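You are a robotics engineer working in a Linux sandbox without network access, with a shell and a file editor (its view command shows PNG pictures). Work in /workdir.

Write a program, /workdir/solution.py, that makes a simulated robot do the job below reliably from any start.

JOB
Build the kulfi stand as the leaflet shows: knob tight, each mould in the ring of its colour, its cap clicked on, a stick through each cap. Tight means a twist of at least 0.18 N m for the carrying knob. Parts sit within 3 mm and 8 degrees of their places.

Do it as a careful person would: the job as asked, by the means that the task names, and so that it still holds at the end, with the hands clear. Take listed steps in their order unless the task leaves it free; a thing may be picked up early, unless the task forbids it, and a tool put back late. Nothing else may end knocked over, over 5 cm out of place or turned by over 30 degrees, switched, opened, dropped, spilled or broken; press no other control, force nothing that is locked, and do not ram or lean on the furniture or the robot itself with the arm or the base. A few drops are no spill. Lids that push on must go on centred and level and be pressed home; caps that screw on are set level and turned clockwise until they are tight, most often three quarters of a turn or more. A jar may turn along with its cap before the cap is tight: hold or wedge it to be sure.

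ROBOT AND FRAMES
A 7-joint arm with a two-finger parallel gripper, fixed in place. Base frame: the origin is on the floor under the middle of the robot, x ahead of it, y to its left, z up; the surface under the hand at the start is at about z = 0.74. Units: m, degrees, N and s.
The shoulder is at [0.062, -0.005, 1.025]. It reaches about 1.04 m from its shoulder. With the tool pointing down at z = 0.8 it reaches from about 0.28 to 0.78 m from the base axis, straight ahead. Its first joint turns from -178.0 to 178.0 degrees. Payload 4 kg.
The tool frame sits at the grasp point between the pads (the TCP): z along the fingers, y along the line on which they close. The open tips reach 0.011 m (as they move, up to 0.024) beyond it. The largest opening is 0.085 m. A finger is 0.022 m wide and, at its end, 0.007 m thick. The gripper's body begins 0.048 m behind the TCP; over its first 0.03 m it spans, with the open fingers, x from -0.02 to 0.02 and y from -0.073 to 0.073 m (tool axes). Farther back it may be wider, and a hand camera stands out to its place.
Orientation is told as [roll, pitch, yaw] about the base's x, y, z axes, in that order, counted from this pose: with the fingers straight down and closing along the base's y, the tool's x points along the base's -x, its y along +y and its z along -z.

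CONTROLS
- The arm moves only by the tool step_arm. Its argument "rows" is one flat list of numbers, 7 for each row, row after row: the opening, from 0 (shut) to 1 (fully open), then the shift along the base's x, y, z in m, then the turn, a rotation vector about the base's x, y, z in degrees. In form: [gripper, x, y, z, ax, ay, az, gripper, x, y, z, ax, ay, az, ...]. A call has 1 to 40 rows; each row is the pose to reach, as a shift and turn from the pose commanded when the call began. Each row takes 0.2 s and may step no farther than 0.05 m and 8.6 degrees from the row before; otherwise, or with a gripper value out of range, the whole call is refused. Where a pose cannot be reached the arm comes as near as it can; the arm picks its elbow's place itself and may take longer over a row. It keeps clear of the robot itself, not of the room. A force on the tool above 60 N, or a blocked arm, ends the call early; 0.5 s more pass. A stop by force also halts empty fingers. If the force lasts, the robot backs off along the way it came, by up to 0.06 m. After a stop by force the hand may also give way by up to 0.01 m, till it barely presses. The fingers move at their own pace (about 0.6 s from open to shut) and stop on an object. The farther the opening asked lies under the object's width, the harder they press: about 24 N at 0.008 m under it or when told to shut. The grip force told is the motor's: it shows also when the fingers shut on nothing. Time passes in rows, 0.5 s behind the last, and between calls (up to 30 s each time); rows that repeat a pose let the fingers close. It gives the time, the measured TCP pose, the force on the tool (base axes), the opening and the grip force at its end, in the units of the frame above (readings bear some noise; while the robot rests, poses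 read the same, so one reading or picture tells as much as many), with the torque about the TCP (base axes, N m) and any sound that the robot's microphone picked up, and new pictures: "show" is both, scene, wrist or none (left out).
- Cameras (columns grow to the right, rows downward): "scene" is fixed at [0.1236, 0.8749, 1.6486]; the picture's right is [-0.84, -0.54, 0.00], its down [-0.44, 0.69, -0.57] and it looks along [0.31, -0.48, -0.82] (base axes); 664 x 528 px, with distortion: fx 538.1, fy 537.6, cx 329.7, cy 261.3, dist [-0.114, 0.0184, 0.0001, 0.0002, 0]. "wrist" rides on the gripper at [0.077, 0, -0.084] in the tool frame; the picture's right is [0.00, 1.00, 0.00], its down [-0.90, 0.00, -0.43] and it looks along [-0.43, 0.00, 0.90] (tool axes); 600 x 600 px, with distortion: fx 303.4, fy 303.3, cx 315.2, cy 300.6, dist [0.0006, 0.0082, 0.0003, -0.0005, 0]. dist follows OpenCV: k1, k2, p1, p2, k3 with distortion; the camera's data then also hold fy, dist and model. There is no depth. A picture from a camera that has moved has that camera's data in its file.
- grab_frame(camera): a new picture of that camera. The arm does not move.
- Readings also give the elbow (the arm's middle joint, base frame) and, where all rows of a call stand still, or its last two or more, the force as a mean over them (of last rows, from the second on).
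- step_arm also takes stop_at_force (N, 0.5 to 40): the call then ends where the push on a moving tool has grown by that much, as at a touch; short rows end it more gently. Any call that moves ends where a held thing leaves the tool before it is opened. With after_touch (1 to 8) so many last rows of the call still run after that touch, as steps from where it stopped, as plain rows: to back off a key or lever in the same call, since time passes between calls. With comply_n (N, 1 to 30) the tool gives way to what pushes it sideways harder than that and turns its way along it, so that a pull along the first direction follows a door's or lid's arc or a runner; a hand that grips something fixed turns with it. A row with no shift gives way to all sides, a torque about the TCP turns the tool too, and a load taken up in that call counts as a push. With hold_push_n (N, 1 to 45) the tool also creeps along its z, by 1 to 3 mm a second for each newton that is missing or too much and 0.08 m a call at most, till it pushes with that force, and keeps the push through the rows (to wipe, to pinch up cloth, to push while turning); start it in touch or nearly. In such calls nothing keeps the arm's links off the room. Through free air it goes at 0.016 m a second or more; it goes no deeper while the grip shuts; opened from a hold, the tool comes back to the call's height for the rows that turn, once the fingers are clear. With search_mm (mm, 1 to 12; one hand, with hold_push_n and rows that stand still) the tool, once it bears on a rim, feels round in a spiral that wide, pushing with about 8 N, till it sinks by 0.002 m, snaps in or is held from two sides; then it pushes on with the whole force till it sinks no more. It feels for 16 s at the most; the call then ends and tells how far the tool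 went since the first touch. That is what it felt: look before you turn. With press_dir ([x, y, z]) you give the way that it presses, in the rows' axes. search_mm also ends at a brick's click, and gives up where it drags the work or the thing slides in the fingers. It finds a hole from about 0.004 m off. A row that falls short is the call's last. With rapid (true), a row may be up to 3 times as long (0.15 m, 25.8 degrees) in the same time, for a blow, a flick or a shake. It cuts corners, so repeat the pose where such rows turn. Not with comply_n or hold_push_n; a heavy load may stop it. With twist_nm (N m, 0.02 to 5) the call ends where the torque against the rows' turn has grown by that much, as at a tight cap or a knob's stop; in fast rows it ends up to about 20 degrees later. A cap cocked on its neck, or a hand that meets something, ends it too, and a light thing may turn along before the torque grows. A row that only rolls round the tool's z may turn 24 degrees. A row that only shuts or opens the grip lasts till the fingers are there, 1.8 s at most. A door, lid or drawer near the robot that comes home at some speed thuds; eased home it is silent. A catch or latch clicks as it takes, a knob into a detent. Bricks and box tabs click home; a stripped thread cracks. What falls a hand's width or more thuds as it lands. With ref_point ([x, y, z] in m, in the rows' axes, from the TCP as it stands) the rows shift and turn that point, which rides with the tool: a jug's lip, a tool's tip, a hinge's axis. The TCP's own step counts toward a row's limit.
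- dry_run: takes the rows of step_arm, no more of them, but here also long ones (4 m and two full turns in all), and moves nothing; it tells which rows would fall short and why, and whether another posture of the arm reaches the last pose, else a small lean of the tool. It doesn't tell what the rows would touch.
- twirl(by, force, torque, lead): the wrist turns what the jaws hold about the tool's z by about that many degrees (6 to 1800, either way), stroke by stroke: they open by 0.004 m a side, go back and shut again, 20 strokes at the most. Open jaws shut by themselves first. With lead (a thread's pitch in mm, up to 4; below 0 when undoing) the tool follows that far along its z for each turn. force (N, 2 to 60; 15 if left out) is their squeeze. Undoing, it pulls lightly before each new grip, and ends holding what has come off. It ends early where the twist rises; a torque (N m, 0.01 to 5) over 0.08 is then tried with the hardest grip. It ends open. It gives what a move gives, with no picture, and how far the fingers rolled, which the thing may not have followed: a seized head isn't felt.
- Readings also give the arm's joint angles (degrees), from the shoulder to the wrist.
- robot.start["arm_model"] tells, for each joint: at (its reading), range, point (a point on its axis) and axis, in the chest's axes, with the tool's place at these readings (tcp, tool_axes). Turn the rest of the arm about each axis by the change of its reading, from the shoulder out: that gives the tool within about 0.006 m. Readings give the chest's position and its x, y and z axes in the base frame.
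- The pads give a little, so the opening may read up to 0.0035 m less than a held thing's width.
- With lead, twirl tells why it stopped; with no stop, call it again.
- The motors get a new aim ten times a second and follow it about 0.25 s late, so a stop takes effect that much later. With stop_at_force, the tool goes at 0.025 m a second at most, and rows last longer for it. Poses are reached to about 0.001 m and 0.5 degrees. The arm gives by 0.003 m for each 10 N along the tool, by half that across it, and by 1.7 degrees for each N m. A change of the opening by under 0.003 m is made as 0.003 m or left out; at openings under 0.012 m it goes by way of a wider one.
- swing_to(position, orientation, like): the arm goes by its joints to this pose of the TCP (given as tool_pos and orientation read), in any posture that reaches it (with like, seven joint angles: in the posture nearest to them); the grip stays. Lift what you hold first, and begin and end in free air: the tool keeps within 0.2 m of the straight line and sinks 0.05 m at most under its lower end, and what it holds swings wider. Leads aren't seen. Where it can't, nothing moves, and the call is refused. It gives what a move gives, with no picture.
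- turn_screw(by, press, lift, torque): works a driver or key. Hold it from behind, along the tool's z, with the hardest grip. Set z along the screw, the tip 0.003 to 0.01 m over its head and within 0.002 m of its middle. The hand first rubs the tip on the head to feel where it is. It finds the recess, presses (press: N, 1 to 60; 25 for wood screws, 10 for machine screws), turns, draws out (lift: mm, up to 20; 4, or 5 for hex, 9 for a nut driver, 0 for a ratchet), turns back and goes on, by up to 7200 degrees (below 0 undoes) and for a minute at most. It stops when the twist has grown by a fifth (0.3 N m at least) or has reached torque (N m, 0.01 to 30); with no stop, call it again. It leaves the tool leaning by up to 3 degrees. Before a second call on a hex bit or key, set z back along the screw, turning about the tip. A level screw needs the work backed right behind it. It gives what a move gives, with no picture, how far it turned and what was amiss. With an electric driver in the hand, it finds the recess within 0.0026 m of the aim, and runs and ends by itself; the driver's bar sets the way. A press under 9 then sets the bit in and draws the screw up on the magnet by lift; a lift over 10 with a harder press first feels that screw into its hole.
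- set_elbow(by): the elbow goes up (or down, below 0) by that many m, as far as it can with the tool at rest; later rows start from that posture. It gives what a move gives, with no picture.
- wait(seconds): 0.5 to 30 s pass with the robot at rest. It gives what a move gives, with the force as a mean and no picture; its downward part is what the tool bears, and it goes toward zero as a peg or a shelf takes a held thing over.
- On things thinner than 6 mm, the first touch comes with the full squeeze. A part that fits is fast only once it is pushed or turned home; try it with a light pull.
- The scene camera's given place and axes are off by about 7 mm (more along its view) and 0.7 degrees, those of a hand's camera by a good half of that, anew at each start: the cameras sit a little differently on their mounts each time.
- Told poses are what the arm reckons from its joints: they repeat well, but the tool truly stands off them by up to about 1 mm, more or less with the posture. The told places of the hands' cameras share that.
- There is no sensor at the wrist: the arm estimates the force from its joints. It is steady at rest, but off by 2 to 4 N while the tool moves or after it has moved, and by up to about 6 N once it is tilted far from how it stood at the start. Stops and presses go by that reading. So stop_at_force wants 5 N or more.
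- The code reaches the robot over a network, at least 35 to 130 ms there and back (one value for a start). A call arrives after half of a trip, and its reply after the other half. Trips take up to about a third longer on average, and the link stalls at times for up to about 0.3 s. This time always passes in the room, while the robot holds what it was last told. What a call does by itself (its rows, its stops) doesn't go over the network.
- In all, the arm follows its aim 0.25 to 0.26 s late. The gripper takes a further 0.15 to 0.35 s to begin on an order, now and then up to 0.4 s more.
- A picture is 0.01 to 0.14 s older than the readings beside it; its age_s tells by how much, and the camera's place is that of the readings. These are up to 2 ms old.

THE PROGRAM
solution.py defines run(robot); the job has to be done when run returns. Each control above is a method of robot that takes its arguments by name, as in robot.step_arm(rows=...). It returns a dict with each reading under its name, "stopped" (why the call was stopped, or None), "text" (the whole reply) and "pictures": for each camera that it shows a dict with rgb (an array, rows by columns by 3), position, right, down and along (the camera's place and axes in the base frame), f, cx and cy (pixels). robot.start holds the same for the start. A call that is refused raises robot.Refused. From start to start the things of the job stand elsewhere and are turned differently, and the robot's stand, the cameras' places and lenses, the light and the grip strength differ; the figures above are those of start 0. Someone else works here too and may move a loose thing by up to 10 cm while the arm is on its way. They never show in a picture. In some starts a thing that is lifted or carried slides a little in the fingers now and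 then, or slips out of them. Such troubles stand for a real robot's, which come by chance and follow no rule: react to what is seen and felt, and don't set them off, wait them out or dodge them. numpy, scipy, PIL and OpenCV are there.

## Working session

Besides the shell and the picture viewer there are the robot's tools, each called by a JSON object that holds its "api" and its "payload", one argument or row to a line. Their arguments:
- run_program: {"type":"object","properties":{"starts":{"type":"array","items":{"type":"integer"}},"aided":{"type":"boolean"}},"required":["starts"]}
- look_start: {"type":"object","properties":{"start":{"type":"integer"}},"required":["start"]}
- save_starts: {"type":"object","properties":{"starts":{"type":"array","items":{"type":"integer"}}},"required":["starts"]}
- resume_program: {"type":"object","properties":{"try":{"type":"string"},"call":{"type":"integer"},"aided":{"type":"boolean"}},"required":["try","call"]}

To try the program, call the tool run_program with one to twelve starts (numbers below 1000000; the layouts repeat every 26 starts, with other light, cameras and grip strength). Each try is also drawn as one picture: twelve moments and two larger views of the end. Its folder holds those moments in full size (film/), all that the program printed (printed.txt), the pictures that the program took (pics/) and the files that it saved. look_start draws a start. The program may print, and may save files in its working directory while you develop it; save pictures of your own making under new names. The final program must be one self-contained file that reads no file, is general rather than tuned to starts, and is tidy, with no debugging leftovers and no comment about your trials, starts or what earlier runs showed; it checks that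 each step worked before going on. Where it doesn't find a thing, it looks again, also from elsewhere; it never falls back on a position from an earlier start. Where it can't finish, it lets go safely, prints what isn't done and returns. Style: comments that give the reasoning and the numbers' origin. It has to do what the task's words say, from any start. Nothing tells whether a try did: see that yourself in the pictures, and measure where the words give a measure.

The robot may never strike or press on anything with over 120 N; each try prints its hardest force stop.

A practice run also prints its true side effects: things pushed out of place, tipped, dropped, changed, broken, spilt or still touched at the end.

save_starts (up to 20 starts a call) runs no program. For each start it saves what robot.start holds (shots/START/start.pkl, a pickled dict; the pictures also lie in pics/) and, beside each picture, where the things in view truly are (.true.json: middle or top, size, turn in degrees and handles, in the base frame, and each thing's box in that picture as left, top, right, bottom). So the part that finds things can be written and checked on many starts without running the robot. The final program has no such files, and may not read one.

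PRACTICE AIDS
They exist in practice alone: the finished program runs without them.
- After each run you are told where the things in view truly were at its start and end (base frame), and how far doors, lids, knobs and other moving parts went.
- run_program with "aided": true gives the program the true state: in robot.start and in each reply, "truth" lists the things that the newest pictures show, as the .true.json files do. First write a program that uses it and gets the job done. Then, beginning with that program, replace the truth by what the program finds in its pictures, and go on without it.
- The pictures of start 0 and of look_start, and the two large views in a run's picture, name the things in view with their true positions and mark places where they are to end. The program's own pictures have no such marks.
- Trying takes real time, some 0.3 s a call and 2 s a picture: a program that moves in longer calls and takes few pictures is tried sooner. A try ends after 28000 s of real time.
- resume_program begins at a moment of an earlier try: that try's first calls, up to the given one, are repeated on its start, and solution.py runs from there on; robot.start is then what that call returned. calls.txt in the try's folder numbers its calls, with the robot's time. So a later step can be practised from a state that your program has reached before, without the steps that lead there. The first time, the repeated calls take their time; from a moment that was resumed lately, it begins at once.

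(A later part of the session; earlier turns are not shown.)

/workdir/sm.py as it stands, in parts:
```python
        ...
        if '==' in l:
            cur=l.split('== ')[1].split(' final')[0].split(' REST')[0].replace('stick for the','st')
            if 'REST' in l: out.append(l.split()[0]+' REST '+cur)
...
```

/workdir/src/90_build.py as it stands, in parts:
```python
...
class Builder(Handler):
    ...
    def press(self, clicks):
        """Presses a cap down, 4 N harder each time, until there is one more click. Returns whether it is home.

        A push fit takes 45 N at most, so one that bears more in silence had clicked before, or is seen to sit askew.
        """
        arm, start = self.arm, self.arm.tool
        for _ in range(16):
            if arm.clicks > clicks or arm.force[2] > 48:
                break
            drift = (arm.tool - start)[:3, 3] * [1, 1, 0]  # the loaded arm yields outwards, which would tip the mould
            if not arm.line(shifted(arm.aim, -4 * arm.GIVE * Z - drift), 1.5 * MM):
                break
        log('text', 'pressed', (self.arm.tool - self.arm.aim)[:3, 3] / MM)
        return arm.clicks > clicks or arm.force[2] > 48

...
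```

{"api": "run_program", "payload": {
  "starts": [26,28,29,33,36,37,39,41,43,45,47,50],
  "aided": true
}}

```text
start 26: the program ran to its end; ended at 1077 s after 453 calls; force stops 0; side effects: kulfi red stick is still touched; picture: runs/019_start26/film.png
truly, at the start (base frame, m): kulfi stand middle [0.628, 0.313, 0.806], turned -90.0 degrees; drip dish middle [0.705, 0.505, 0.759], turned -90.0 degrees; holder plate middle [0.493, 0.656, 0.765], turned -154.0 degrees; spacer tube middle [0.57, 0.181, 0.771], turned -17.0 degrees; red mould middle [0.715, 0.017, 0.786], turned -90.0 degrees; bamboo stick middle [0.53, 0.157, 0.812], turned -90.0 degrees; yellow mould middle [0.501, 0.008, 0.786], turned -6.0 degrees; bamboo stick middle [0.53, 0.122, 0.812], turned -90.0 degrees; green mould middle [0.814, 0.052, 0.776], turned -56.0 degrees; bamboo stick middle [0.53, 0.087, 0.812], turned -90.0 degrees; blue mould middle [0.715, 0.087, 0.786], turned -90.0 degrees; bamboo stick middle [0.53, 0.052, 0.812], turned -90.0 degrees; carrying knob middle [0.483, 0.138, 0.766], turned -63.0 degrees; red mould cap middle [0.641, 0.161, 0.76], turned -94.0 degrees; yellow mould cap middle [0.802, -0.099, 0.75], turned -114.0 degrees; green mould cap middle [0.63, 0.087, 0.76], turned -90.0 degrees
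truly, at the end (base frame, m): kulfi stand middle [0.628, 0.313, 0.806], turned -90.0 degrees; drip dish middle [0.628, 0.313, 0.759], turned -2.0 degrees; holder plate middle [0.628, 0.312, 0.807], turned -91.0 degrees; spacer tube middle [0.628, 0.313, 0.838], turned -69.0 degrees; red mould middle [0.592, 0.349, 0.79], turned -121.0 degrees; bamboo stick middle [0.662, 0.348, 0.929], turned -141.0 degrees; yellow mould middle [0.591, 0.277, 0.79], turned 3.0 degrees; bamboo stick middle [0.529, 0.122, 0.812], turned -90.0 degrees; green mould middle [0.663, 0.276, 0.79], turned -178.0 degrees; bamboo stick middle [0.53, 0.087, 0.812], turned -90.0 degrees; blue mould middle [0.664, 0.348, 0.79], turned 8.0 degrees; bamboo stick middle [0.53, 0.052, 0.812], turned -90.0 degrees; carrying knob middle [0.628, 0.313, 0.876], turned -55.0 degrees; red mould cap middle [0.592, 0.349, 0.827], turned -122.0 degrees; yellow mould cap middle [0.591, 0.277, 0.827], turned -74.0 degrees; green mould cap middle [0.663, 0.276, 0.827], turned -120.0 degrees
EXC UnboundLocalError("cannot access local variable 'fit' where it is not associated with a value")

start 28: the program ran to its end; ended at 1143 s after 509 calls; force stops 0; side effects: kulfi blue stick is still touched; picture: runs/019_start28/film.png
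truly, at the start (base frame, m): kulfi stand middle [0.657, 0.247, 0.806], turned -87.0 degrees; drip dish middle [0.702, 0.465, 0.759], turned -89.0 degrees; holder plate middle [0.534, 0.533, 0.767], turned -89.0 degrees; spacer tube middle [0.495, -0.058, 0.771], turned -145.0 degrees; red mould middle [0.715, -0.033, 0.786], turned -90.0 degrees; bamboo stick middle [0.53, 0.107, 0.812], turned -90.0 degrees; yellow mould middle [0.715, 0.107, 0.786], turned -90.0 degrees; bamboo stick middle [0.53, 0.072, 0.812], turned -90.0 degrees; green mould middle [0.673, -0.115, 0.786], turned 40.0 degrees; bamboo stick middle [0.53, 0.037, 0.812], turned -90.0 degrees; blue mould middle [0.715, 0.037, 0.786], turned -90.0 degrees; bamboo stick middle [0.53, 0.002, 0.812], turned -90.0 degrees; carrying knob middle [0.485, 0.016, 0.766], turned -143.0 degrees; red mould cap middle [0.607, 0.103, 0.76], turned 172.0 degrees; yellow mould cap middle [0.805, -0.119, 0.75], turned -146.0 degrees; green mould cap middle [0.63, 0.037, 0.76], turned -90.0 degrees
truly, at the end (base frame, m): kulfi stand middle [0.657, 0.248, 0.806], turned -86.0 degrees; drip dish middle [0.657, 0.248, 0.759], turned 4.0 degrees; holder plate middle [0.657, 0.248, 0.807], turned -87.0 degrees; spacer tube middle [0.657, 0.248, 0.838], turned -135.0 degrees; red mould middle [0.619, 0.281, 0.79], turned -116.0 degrees; bamboo stick middle [0.53, 0.107, 0.812], turned -90.0 degrees; yellow mould middle [0.623, 0.211, 0.79], turned -71.0 degrees; bamboo stick middle [0.53, 0.072, 0.812], turned -90.0 degrees; green mould middle [0.695, 0.214, 0.79], turned 28.0 degrees; bamboo stick middle [0.53, 0.037, 0.812], turned -90.0 degrees; blue mould middle [0.69, 0.287, 0.79], turned -101.0 degrees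; bamboo stick middle [0.688, 0.288, 0.93], turned -122.0 degrees; carrying knob middle [0.657, 0.248, 0.876], turned -134.0 degrees; red mould cap middle [0.619, 0.281, 0.827], turned 165.0 degrees; yellow mould cap middle [0.623, 0.211, 0.827], turned -14.0 degrees; green mould cap middle [0.695, 0.214, 0.827], turned -30.0 degrees
EXC UnboundLocalError("cannot access local variable 'fit' where it is not associated with a value")

start 29: the program ran to its end; ended at 1673 s after 735 calls; force stops 0; side effects: kulfi yellow stick is still touched; picture: runs/019_start29/film.png
truly, at the start (base frame, m): kulfi stand middle [0.306, -0.593, 0.806], turned -5.0 degrees; drip dish middle [0.505, -0.655, 0.759], turned -180.0 degrees; holder plate middle [0.639, -0.438, 0.766], turned -117.0 degrees; spacer tube middle [0.114, -0.518, 0.771], turned 37.0 degrees; red mould middle [0.017, -0.665, 0.786], turned -180.0 degrees; bamboo stick middle [0.157, -0.48, 0.812], turned 180.0 degrees; yellow mould middle [0.157, -0.665, 0.786], turned 180.0 degrees; bamboo stick middle [0.122, -0.48, 0.812], turned -180.0 degrees; green mould middle [-0.038, -0.737, 0.776], turned 159.0 degrees; bamboo stick middle [0.087, -0.48, 0.812], turned 180.0 degrees; blue mould middle [0.087, -0.696, 0.786], turned 9.0 degrees; bamboo stick middle [0.052, -0.48, 0.812], turned -180.0 degrees; carrying knob middle [0.064, -0.436, 0.766], turned 154.0 degrees; red mould cap middle [0.157, -0.58, 0.76], turned 180.0 degrees; yellow mould cap middle [-0.053, -0.58, 0.76], turned 180.0 degrees; green mould cap middle [0.087, -0.58, 0.76], turned 180.0 degrees
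truly, at the end (base frame, m): kulfi stand middle [0.306, -0.593, 0.806], turned -5.0 degrees; drip dish middle [0.307, -0.593, 0.759], turned -96.0 degrees; holder plate middle [0.307, -0.594, 0.807], turned 175.0 degrees; spacer tube middle [0.307, -0.593, 0.838], turned 97.0 degrees; red mould middle [0.346, -0.561, 0.79], turned -155.0 degrees; bamboo stick middle [0.157, -0.48, 0.812], turned -180.0 degrees; yellow mould middle [0.232, -0.663, 0.758], turned 89.0 degrees; bamboo stick middle [0.346, -0.56, 0.928], turned 45.0 degrees; green mould middle [0.268, -0.625, 0.79], turned -80.0 degrees; bamboo stick middle [0.087, -0.48, 0.812], turned -180.0 degrees; blue mould middle [0.252, -0.719, 0.758], turned 104.0 degrees; bamboo stick middle [0.17, -0.636, 0.753], turned 18.0 degrees; carrying knob middle [0.306, -0.593, 0.876], turned 156.0 degrees; red mould cap middle [0.346, -0.561, 0.827], turned 144.0 degrees; yellow mould cap middle [-0.053, -0.58, 0.76], turned -180.0 degrees; green mould cap middle [0.268, -0.625, 0.827], turned 78.0 degrees
EXC UnboundLocalError("cannot access local variable 'fit' where it is not associated with a value")

start 33: the program ran to its end; ended at 843 s after 370 calls; force stops 0; side effects: kulfi blue stick is still touched; picture: runs/019_start33/film.png
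truly, at the start (base frame, m): kulfi stand middle [0.676, 0.31, 0.806], turned -89.0 degrees; drip dish middle [0.755, 0.505, 0.759], turned -90.0 degrees; holder plate middle [0.546, 0.534, 0.767], turned -140.0 degrees; spacer tube middle [0.698, 0.187, 0.771], turned 166.0 degrees; red mould middle [0.765, 0.017, 0.786], turned -90.0 degrees; bamboo stick middle [0.58, 0.157, 0.812], turned -90.0 degrees; yellow mould middle [0.765, 0.157, 0.786], turned -90.0 degrees; bamboo stick middle [0.58, 0.122, 0.812], turned -90.0 degrees; green mould middle [0.838, -0.078, 0.776], turned -148.0 degrees; bamboo stick middle [0.58, 0.087, 0.812], turned -90.0 degrees; blue mould middle [0.765, 0.087, 0.786], turned -90.0 degrees; bamboo stick middle [0.58, 0.052, 0.812], turned -90.0 degrees; carrying knob middle [0.603, -0.082, 0.766], turned -159.0 degrees; red mould cap middle [0.634, 0.16, 0.76], turned 83.0 degrees; yellow mould cap middle [0.688, -0.087, 0.76], turned -149.0 degrees; green mould cap middle [0.703, 0.109, 0.76], turned 16.0 degrees
truly, at the end (base frame, m): kulfi stand middle [0.676, 0.309, 0.806], turned -89.0 degrees; drip dish middle [0.676, 0.309, 0.759], turned 1.0 degrees; holder plate middle [0.676, 0.309, 0.807], turned -89.0 degrees; spacer tube middle [0.677, 0.309, 0.838], turned -151.0 degrees; red mould middle [0.639, 0.344, 0.79], turned -109.0 degrees; bamboo stick middle [0.58, 0.157, 0.812], turned -90.0 degrees; yellow mould middle [0.641, 0.273, 0.79], turned -53.0 degrees; bamboo stick middle [0.58, 0.122, 0.812], turned -90.0 degrees; green mould middle [0.713, 0.274, 0.79], turned -45.0 degrees; bamboo stick middle [0.58, 0.087, 0.812], turned -90.0 degrees; blue mould middle [0.712, 0.346, 0.79], turned -92.0 degrees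; bamboo stick middle [0.712, 0.347, 0.929], turned -124.0 degrees; carrying knob middle [0.676, 0.309, 0.876], turned -133.0 degrees; red mould cap middle [0.639, 0.344, 0.827], turned 71.0 degrees; yellow mould cap middle [0.641, 0.273, 0.827], turned -73.0 degrees; green mould cap middle [0.713, 0.274, 0.827], turned -17.0 degrees
EXC UnboundLocalError("cannot access local variable 'fit' where it is not associated with a value")

start 36: the program ran to its end; ended at 872 s after 382 calls; force stops 0; side effects: kulfi red stick is still touched; picture: runs/019_start36/film.png
truly, at the start (base frame, m): kulfi stand middle [0.67, 0.26, 0.806], turned -90.0 degrees; drip dish middle [0.706, 0.464, 0.759], turned -90.0 degrees; holder plate middle [0.498, 0.586, 0.767], turned 135.0 degrees; spacer tube middle [0.49, -0.072, 0.771], turned 82.0 degrees; red mould middle [0.49, 0.086, 0.786], turned -2.0 degrees; bamboo stick middle [0.53, 0.107, 0.812], turned -90.0 degrees; yellow mould middle [0.673, 0.107, 0.786], turned 4.0 degrees; bamboo stick middle [0.53, 0.072, 0.812], turned -90.0 degrees; green mould middle [0.743, -0.13, 0.786], turned 136.0 degrees; bamboo stick middle [0.53, 0.037, 0.812], turned -90.0 degrees; blue mould middle [0.74, 0.0, 0.786], turned 139.0 degrees; bamboo stick middle [0.53, 0.002, 0.812], turned -90.0 degrees; carrying knob middle [0.478, -0.027, 0.766], turned -72.0 degrees; red mould cap middle [0.586, 0.112, 0.76], turned -115.0 degrees; yellow mould cap middle [0.632, -0.139, 0.76], turned -17.0 degrees; green mould cap middle [0.63, 0.037, 0.76], turned -90.0 degrees
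truly, at the end (base frame, m): kulfi stand middle [0.669, 0.26, 0.806], turned -90.0 degrees; drip dish middle [0.669, 0.26, 0.759], turned 0.0 degrees; holder plate middle [0.669, 0.261, 0.807], turned -90.0 degrees; spacer tube middle [0.669, 0.26, 0.838], turned 177.0 degrees; red mould middle [0.633, 0.296, 0.79], turned -32.0 degrees; bamboo stick middle [0.705, 0.298, 0.929], turned 10.0 degrees; yellow mould middle [0.633, 0.224, 0.79], turned 17.0 degrees; bamboo stick middle [0.53, 0.072, 0.812], turned -90.0 degrees; green mould middle [0.705, 0.225, 0.79], turned 121.0 degrees; bamboo stick middle [0.53, 0.037, 0.812], turned -90.0 degrees; blue mould middle [0.705, 0.297, 0.79], turned 177.0 degrees; bamboo stick middle [0.53, 0.002, 0.812], turned -90.0 degrees; carrying knob middle [0.669, 0.26, 0.876], turned -58.0 degrees; red mould cap middle [0.633, 0.296, 0.827], turned -124.0 degrees; yellow mould cap middle [0.633, 0.224, 0.827], turned 38.0 degrees; green mould cap middle [0.705, 0.225, 0.827], turned -110.0 degrees
EXC UnboundLocalError("cannot access local variable 'fit' where it is not associated with a value")

start 37: the program ran to its end; ended at 1320 s after 618 calls; force stops 0; side effects: kulfi red stick is still touched; picture: runs/019_start37/film.png
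truly, at the start (base frame, m): kulfi stand middle [0.668, 0.367, 0.806], turned -90.0 degrees; drip dish middle [0.757, 0.557, 0.759], turned -90.0 degrees; holder plate middle [0.55, 0.682, 0.767], turned -69.0 degrees; spacer tube middle [0.547, 0.042, 0.771], turned 121.0 degrees; red mould middle [0.762, 0.05, 0.786], turned -93.0 degrees; bamboo stick middle [0.584, 0.2, 0.812], turned -93.0 degrees; yellow mould middle [0.739, 0.197, 0.786], turned 109.0 degrees; bamboo stick middle [0.583, 0.165, 0.812], turned -93.0 degrees; green mould middle [0.793, -0.026, 0.786], turned 177.0 degrees; bamboo stick middle [0.581, 0.13, 0.812], turned -93.0 degrees; blue mould middle [0.765, 0.12, 0.786], turned -93.0 degrees; bamboo stick middle [0.579, 0.095, 0.812], turned -93.0 degrees; carrying knob middle [0.581, -0.032, 0.766], turned -136.0 degrees; red mould cap middle [0.635, 0.22, 0.76], turned 47.0 degrees; yellow mould cap middle [0.688, -0.045, 0.76], turned -100.0 degrees; green mould cap middle [0.681, 0.125, 0.76], turned -93.0 degrees
truly, at the end (base frame, m): kulfi stand middle [0.665, 0.366, 0.806], turned -94.0 degrees; drip dish middle [0.666, 0.366, 0.759], turned -94.0 degrees; holder plate middle [0.665, 0.366, 0.807], turned -94.0 degrees; spacer tube middle [0.665, 0.366, 0.838], turned 174.0 degrees; red mould middle [0.632, 0.404, 0.79], turned -108.0 degrees; bamboo stick middle [0.629, 0.23, 0.782], turned 151.0 degrees; yellow mould middle [0.626, 0.333, 0.79], turned 119.0 degrees; bamboo stick middle [0.583, 0.165, 0.812], turned -93.0 degrees; green mould middle [0.698, 0.327, 0.79], turned -87.0 degrees; bamboo stick middle [0.581, 0.13, 0.812], turned -93.0 degrees; blue mould middle [0.703, 0.399, 0.79], turned -102.0 degrees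; bamboo stick middle [0.579, 0.095, 0.812], turned -93.0 degrees; carrying knob middle [0.665, 0.366, 0.876], turned -121.0 degrees; yellow mould cap middle [0.626, 0.333, 0.827], turned -44.0 degrees; green mould cap middle [0.698, 0.327, 0.827], turned -135.0 degrees; blue mould cap middle [0.703, 0.399, 0.827], turned -57.0 degrees
EXC UnboundLocalError("cannot access local variable 'fit' where it is not associated with a value")

start 39: the program ran to its end; ended at 1227 s after 527 calls; force stops 0; side effects: kulfi red stick is still touched; picture: runs/019_start39/film.png
truly, at the start (base frame, m): kulfi stand middle [0.664, 0.216, 0.806], turned -96.0 degrees; drip dish middle [0.755, 0.405, 0.759], turned -90.0 degrees; holder plate middle [0.54, 0.535, 0.766], turned 164.0 degrees; spacer tube middle [0.613, -0.014, 0.771], turned -173.0 degrees; red mould middle [0.796, -0.074, 0.786], turned 9.0 degrees; bamboo stick middle [0.58, 0.057, 0.812], turned -90.0 degrees; yellow mould middle [0.765, 0.057, 0.786], turned -90.0 degrees; bamboo stick middle [0.58, 0.022, 0.812], turned -90.0 degrees; green mould middle [0.822, -0.15, 0.776], turned -118.0 degrees; bamboo stick middle [0.58, -0.013, 0.812], turned -90.0 degrees; blue mould middle [0.765, -0.013, 0.786], turned -90.0 degrees; bamboo stick middle [0.58, -0.048, 0.812], turned -90.0 degrees; carrying knob middle [0.515, 0.001, 0.756], turned 88.0 degrees; red mould cap middle [0.68, 0.057, 0.76], turned -90.0 degrees; yellow mould cap middle [0.694, -0.18, 0.76], turned 174.0 degrees; green mould cap middle [0.68, -0.013, 0.76], turned -90.0 degrees
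truly, at the end (base frame, m): kulfi stand middle [0.664, 0.216, 0.806], turned -99.0 degrees; drip dish middle [0.664, 0.217, 0.759], turned -9.0 degrees; holder plate middle [0.663, 0.217, 0.807], turned -99.0 degrees; spacer tube middle [0.664, 0.216, 0.838], turned 148.0 degrees; red mould middle [0.634, 0.258, 0.79], turned -19.0 degrees; bamboo stick middle [0.706, 0.247, 0.93], turned 17.0 degrees; yellow mould middle [0.622, 0.186, 0.79], turned -68.0 degrees; bamboo stick middle [0.58, 0.022, 0.812], turned -90.0 degrees; green mould middle [0.695, 0.176, 0.79], turned 4.0 degrees; bamboo stick middle [0.58, -0.013, 0.812], turned -90.0 degrees; blue mould middle [0.705, 0.247, 0.79], turned -13.0 degrees; bamboo stick middle [0.58, -0.048, 0.812], turned -90.0 degrees; carrying knob middle [0.664, 0.216, 0.876], turned -55.0 degrees; yellow mould cap middle [0.622, 0.186, 0.827], turned -169.0 degrees; green mould cap middle [0.695, 0.176, 0.827], turned -109.0 degrees; blue mould cap middle [0.705, 0.247, 0.827], turned 93.0 degrees
EXC UnboundLocalError("cannot access local variable 'fit' where it is not associated with a value")

start 41: the program ran to its end; ended at 2212 s after 963 calls; force stops 0; side effects: kulfi yellow stick is still touched; kulfi red cap does not stay where it was left; picture: runs/019_start41/film.png
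truly, at the start (base frame, m): kulfi stand middle [0.705, 0.262, 0.806], turned -92.0 degrees; drip dish middle [0.742, 0.455, 0.759], turned -90.0 degrees; holder plate middle [0.535, 0.497, 0.766], turned -141.0 degrees; spacer tube middle [0.546, -0.062, 0.771], turned 106.0 degrees; red mould middle [0.765, -0.033, 0.786], turned -90.0 degrees; bamboo stick middle [0.58, 0.107, 0.812], turned -90.0 degrees; yellow mould middle [0.765, 0.107, 0.786], turned -90.0 degrees; bamboo stick middle [0.58, 0.072, 0.812], turned -90.0 degrees; green mould middle [0.833, -0.123, 0.776], turned -108.0 degrees; bamboo stick middle [0.58, 0.037, 0.812], turned -90.0 degrees; blue mould middle [0.765, 0.037, 0.786], turned -90.0 degrees; bamboo stick middle [0.58, 0.002, 0.812], turned -90.0 degrees; carrying knob middle [0.534, 0.034, 0.766], turned -81.0 degrees; red mould cap middle [0.648, 0.127, 0.76], turned -55.0 degrees; yellow mould cap middle [0.68, -0.103, 0.76], turned -90.0 degrees; green mould cap middle [0.68, 0.037, 0.76], turned -90.0 degrees
truly, at the end (base frame, m): kulfi stand middle [0.702, 0.262, 0.806], turned -98.0 degrees; drip dish middle [0.702, 0.261, 0.759], turned -99.0 degrees; holder plate middle [0.702, 0.262, 0.807], turned -98.0 degrees; spacer tube middle [0.702, 0.262, 0.838], turned 54.0 degrees; red mould middle [0.672, 0.303, 0.79], turned 158.0 degrees; bamboo stick middle [0.702, 0.147, 0.743], turned -91.0 degrees; yellow mould middle [0.662, 0.231, 0.79], turned -61.0 degrees; bamboo stick middle [0.661, 0.232, 0.931], turned -147.0 degrees; green mould middle [0.732, 0.221, 0.79], turned -23.0 degrees; bamboo stick middle [0.576, 0.034, 0.812], turned -90.0 degrees; blue mould middle [0.743, 0.293, 0.79], turned -14.0 degrees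; bamboo stick middle [0.576, -0.001, 0.812], turned -90.0 degrees; carrying knob middle [0.702, 0.262, 0.876], turned -100.0 degrees; yellow mould cap middle [0.662, 0.231, 0.827], turned -46.0 degrees; blue mould cap middle [0.743, 0.293, 0.827], turned -68.0 degrees; kulfi leaflet middle [0.921, 0.263, 0.873], turned -90.0 degrees
EXC UnboundLocalError("cannot access local variable 'fit' where it is not associated with a value")

start 43: the program ran to its end; ended at 1224 s after 518 calls; force stops 0; side effects: kulfi blue stick is still touched; picture: runs/019_start43/film.png
truly, at the start (base frame, m): kulfi stand middle [0.648, 0.27, 0.806], turned -90.0 degrees; drip dish middle [0.705, 0.455, 0.759], turned -90.0 degrees; holder plate middle [0.518, 0.567, 0.766], turned -105.0 degrees; spacer tube middle [0.499, 0.101, 0.771], turned 91.0 degrees; red mould middle [0.715, -0.033, 0.786], turned -90.0 degrees; bamboo stick middle [0.53, 0.107, 0.812], turned -90.0 degrees; yellow mould middle [0.741, 0.132, 0.786], turned 42.0 degrees; bamboo stick middle [0.53, 0.072, 0.812], turned -90.0 degrees; green mould middle [0.802, -0.03, 0.776], turned 95.0 degrees; bamboo stick middle [0.53, 0.037, 0.812], turned -90.0 degrees; blue mould middle [0.715, 0.037, 0.786], turned -90.0 degrees; bamboo stick middle [0.53, 0.002, 0.812], turned -90.0 degrees; carrying knob middle [0.593, -0.111, 0.766], turned -10.0 degrees; red mould cap middle [0.617, 0.131, 0.76], turned -60.0 degrees; yellow mould cap middle [0.778, -0.14, 0.75], turned 12.0 degrees; green mould cap middle [0.63, 0.037, 0.76], turned -90.0 degrees
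truly, at the end (base frame, m): kulfi stand middle [0.648, 0.27, 0.806], turned -90.0 degrees; drip dish middle [0.647, 0.271, 0.759], turned 89.0 degrees; holder plate middle [0.648, 0.27, 0.807], turned -90.0 degrees; spacer tube middle [0.647, 0.271, 0.838], turned 110.0 degrees; red mould middle [0.611, 0.307, 0.79], turned 40.0 degrees; bamboo stick middle [0.53, 0.107, 0.812], turned -90.0 degrees; yellow mould middle [0.611, 0.235, 0.79], turned 67.0 degrees; bamboo stick middle [0.53, 0.072, 0.812], turned -90.0 degrees; green mould middle [0.683, 0.234, 0.79], turned -56.0 degrees; bamboo stick middle [0.53, 0.037, 0.812], turned -90.0 degrees; blue mould middle [0.685, 0.307, 0.79], turned -105.0 degrees; bamboo stick middle [0.683, 0.308, 0.929], turned -126.0 degrees; carrying knob middle [0.648, 0.27, 0.876], turned 17.0 degrees; red mould cap middle [0.611, 0.307, 0.827], turned -111.0 degrees; yellow mould cap middle [0.611, 0.235, 0.827], turned 55.0 degrees; green mould cap middle [0.683, 0.234, 0.827], turned -110.0 degrees
EXC UnboundLocalError("cannot access local variable 'fit' where it is not associated with a value")

start 45: the program ran to its end; ended at 1651 s after 695 calls; force stops 0; side effects: kulfi green stick is still touched; picture: runs/019_start45/film.png
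truly, at the start (base frame, m): kulfi stand middle [0.583, 0.304, 0.806], turned -96.0 degrees; drip dish middle [0.707, 0.515, 0.759], turned -91.0 degrees; holder plate middle [0.509, 0.614, 0.767], turned -24.0 degrees; spacer tube middle [0.498, 0.063, 0.771], turned 49.0 degrees; red mould middle [0.715, 0.017, 0.786], turned -90.0 degrees; bamboo stick middle [0.53, 0.157, 0.812], turned -90.0 degrees; yellow mould middle [0.715, 0.157, 0.786], turned -90.0 degrees; bamboo stick middle [0.53, 0.122, 0.812], turned -90.0 degrees; green mould middle [0.802, -0.022, 0.776], turned 112.0 degrees; bamboo stick middle [0.53, 0.087, 0.812], turned -90.0 degrees; blue mould middle [0.715, 0.087, 0.786], turned -90.0 degrees; bamboo stick middle [0.53, 0.052, 0.812], turned -90.0 degrees; carrying knob middle [0.548, -0.171, 0.756], turned 151.0 degrees; red mould cap middle [0.579, 0.161, 0.76], turned 42.0 degrees; yellow mould cap middle [0.671, -0.085, 0.76], turned -5.0 degrees; green mould cap middle [0.63, 0.087, 0.76], turned -90.0 degrees
truly, at the end (base frame, m): kulfi stand middle [0.582, 0.304, 0.806], turned -96.0 degrees; drip dish middle [0.583, 0.304, 0.759], turned -6.0 degrees; holder plate middle [0.582, 0.304, 0.807], turned -96.0 degrees; spacer tube middle [0.583, 0.303, 0.838], turned 63.0 degrees; red mould middle [0.55, 0.343, 0.79], turned -126.0 degrees; bamboo stick middle [0.607, 0.299, 0.82], turned 135.0 degrees; yellow mould middle [0.543, 0.272, 0.79], turned -69.0 degrees; bamboo stick middle [0.53, 0.122, 0.812], turned -90.0 degrees; green mould middle [0.615, 0.265, 0.79], turned -144.0 degrees; bamboo stick middle [0.55, 0.342, 0.93], turned 118.0 degrees; blue mould middle [0.623, 0.337, 0.79], turned -111.0 degrees; bamboo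 stick middle [0.53, 0.052, 0.812], turned -90.0 degrees; carrying knob middle [0.582, 0.304, 0.876], turned -6.0 degrees; red mould cap middle [0.55, 0.343, 0.827], turned 16.0 degrees; yellow mould cap middle [0.543, 0.272, 0.827], turned 58.0 degrees; green mould cap middle [0.231, 0.794, 0.718], turned -165.0 degrees
EXC UnboundLocalError("cannot access local variable 'fit' where it is not associated with a value")

start 47: the program ran to its end; ended at 1032 s after 476 calls; force stops 0; side effects: kulfi red stick is still touched; picture: runs/019_start47/film.png
truly, at the start (base frame, m): kulfi stand middle [0.354, -0.565, 0.806], turned 174.0 degrees; drip dish middle [0.556, -0.649, 0.759], turned -179.0 degrees; holder plate middle [0.66, -0.447, 0.766], turned 108.0 degrees; spacer tube middle [0.191, -0.53, 0.771], turned -44.0 degrees; red mould middle [0.067, -0.665, 0.786], turned 180.0 degrees; bamboo stick middle [0.207, -0.48, 0.812], turned 180.0 degrees; yellow mould middle [0.059, -0.503, 0.786], turned -20.0 degrees; bamboo stick middle [0.172, -0.48, 0.812], turned -180.0 degrees; green mould middle [0.043, -0.732, 0.776], turned -90.0 degrees; bamboo stick middle [0.137, -0.48, 0.812], turned 180.0 degrees; blue mould middle [0.137, -0.665, 0.786], turned 180.0 degrees; bamboo stick middle [0.102, -0.48, 0.812], turned -180.0 degrees; carrying knob middle [0.166, -0.338, 0.756], turned 27.0 degrees; red mould cap middle [0.207, -0.58, 0.76], turned 180.0 degrees; yellow mould cap middle [-0.018, -0.591, 0.76], turned 102.0 degrees; green mould cap middle [0.137, -0.58, 0.76], turned 180.0 degrees
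truly, at the end (base frame, m): kulfi stand middle [0.354, -0.565, 0.806], turned 174.0 degrees; drip dish middle [0.354, -0.566, 0.759], turned -95.0 degrees; holder plate middle [0.354, -0.565, 0.807], turned 175.0 degrees; spacer tube middle [0.354, -0.565, 0.838], turned -27.0 degrees; red mould middle [0.393, -0.532, 0.79], turned 98.0 degrees; bamboo stick middle [0.387, -0.604, 0.929], turned 125.0 degrees; yellow mould middle [0.321, -0.526, 0.79], turned 49.0 degrees; bamboo stick middle [0.172, -0.48, 0.812], turned -180.0 degrees; green mould middle [0.316, -0.598, 0.79], turned 15.0 degrees; bamboo stick middle [0.137, -0.48, 0.812], turned -180.0 degrees; blue mould middle [0.387, -0.604, 0.79], turned 170.0 degrees; bamboo stick middle [0.102, -0.48, 0.812], turned -180.0 degrees; carrying knob middle [0.354, -0.565, 0.876], turned 133.0 degrees; red mould cap middle [0.393, -0.532, 0.827], turned 138.0 degrees; yellow mould cap middle [0.321, -0.526, 0.827], turned 118.0 degrees; green mould cap middle [0.316, -0.598, 0.827], turned 145.0 degrees
EXC UnboundLocalError("cannot access local variable 'fit' where it is not associated with a value")

start 50: the program ran to its end; ended at 1407 s after 629 calls; force stops 0; side effects: kulfi red stick is still touched; picture: runs/019_start50/film.png
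truly, at the start (base frame, m): kulfi stand middle [0.36, -0.635, 0.806], turned 180.0 degrees; drip dish middle [0.554, -0.694, 0.759], turned -178.0 degrees; holder plate middle [0.623, -0.503, 0.767], turned -161.0 degrees; spacer tube middle [0.09, -0.578, 0.771], turned -143.0 degrees; red mould middle [0.067, -0.715, 0.786], turned -180.0 degrees; bamboo stick middle [0.207, -0.53, 0.812], turned 180.0 degrees; yellow mould middle [0.207, -0.715, 0.786], turned -180.0 degrees; bamboo stick middle [0.172, -0.53, 0.812], turned -180.0 degrees; green mould middle [-0.02, -0.635, 0.786], turned -131.0 degrees; bamboo stick middle [0.137, -0.53, 0.812], turned 180.0 degrees; blue mould middle [0.137, -0.715, 0.786], turned -180.0 degrees; bamboo stick middle [0.102, -0.53, 0.812], turned -180.0 degrees; carrying knob middle [-0.013, -0.496, 0.766], turned -175.0 degrees; red mould cap middle [0.231, -0.613, 0.76], turned -120.0 degrees; yellow mould cap middle [-0.022, -0.79, 0.75], turned 44.0 degrees; green mould cap middle [0.149, -0.642, 0.76], turned -121.0 degrees
truly, at the end (base frame, m): kulfi stand middle [0.359, -0.636, 0.806], turned 176.0 degrees; drip dish middle [0.359, -0.637, 0.759], turned -94.0 degrees; holder plate middle [0.359, -0.637, 0.807], turned 176.0 degrees; spacer tube middle [0.36, -0.636, 0.838], turned 138.0 degrees; red mould middle [0.398, -0.604, 0.79], turned 147.0 degrees; bamboo stick middle [0.392, -0.674, 0.93], turned 131.0 degrees; yellow mould middle [0.326, -0.598, 0.79], turned -161.0 degrees; bamboo stick middle [0.172, -0.53, 0.812], turned -180.0 degrees; green mould middle [0.32, -0.67, 0.79], turned -46.0 degrees; bamboo stick middle [0.137, -0.53, 0.812], turned 180.0 degrees; blue mould middle [0.393, -0.675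, 0.79], turned -136.0 degrees; bamboo stick middle [0.102, -0.53, 0.812], turned -180.0 degrees; carrying knob middle [0.359, -0.636, 0.876], turned -159.0 degrees; red mould cap middle [0.398, -0.604, 0.827], turned -178.0 degrees; yellow mould cap middle [0.326, -0.598, 0.827], turned 89.0 degrees; blue mould cap middle [0.393, -0.675, 0.827], turned -155.0 degrees
EXC UnboundLocalError("cannot access local variable 'fit' where it is not associated with a value")
```

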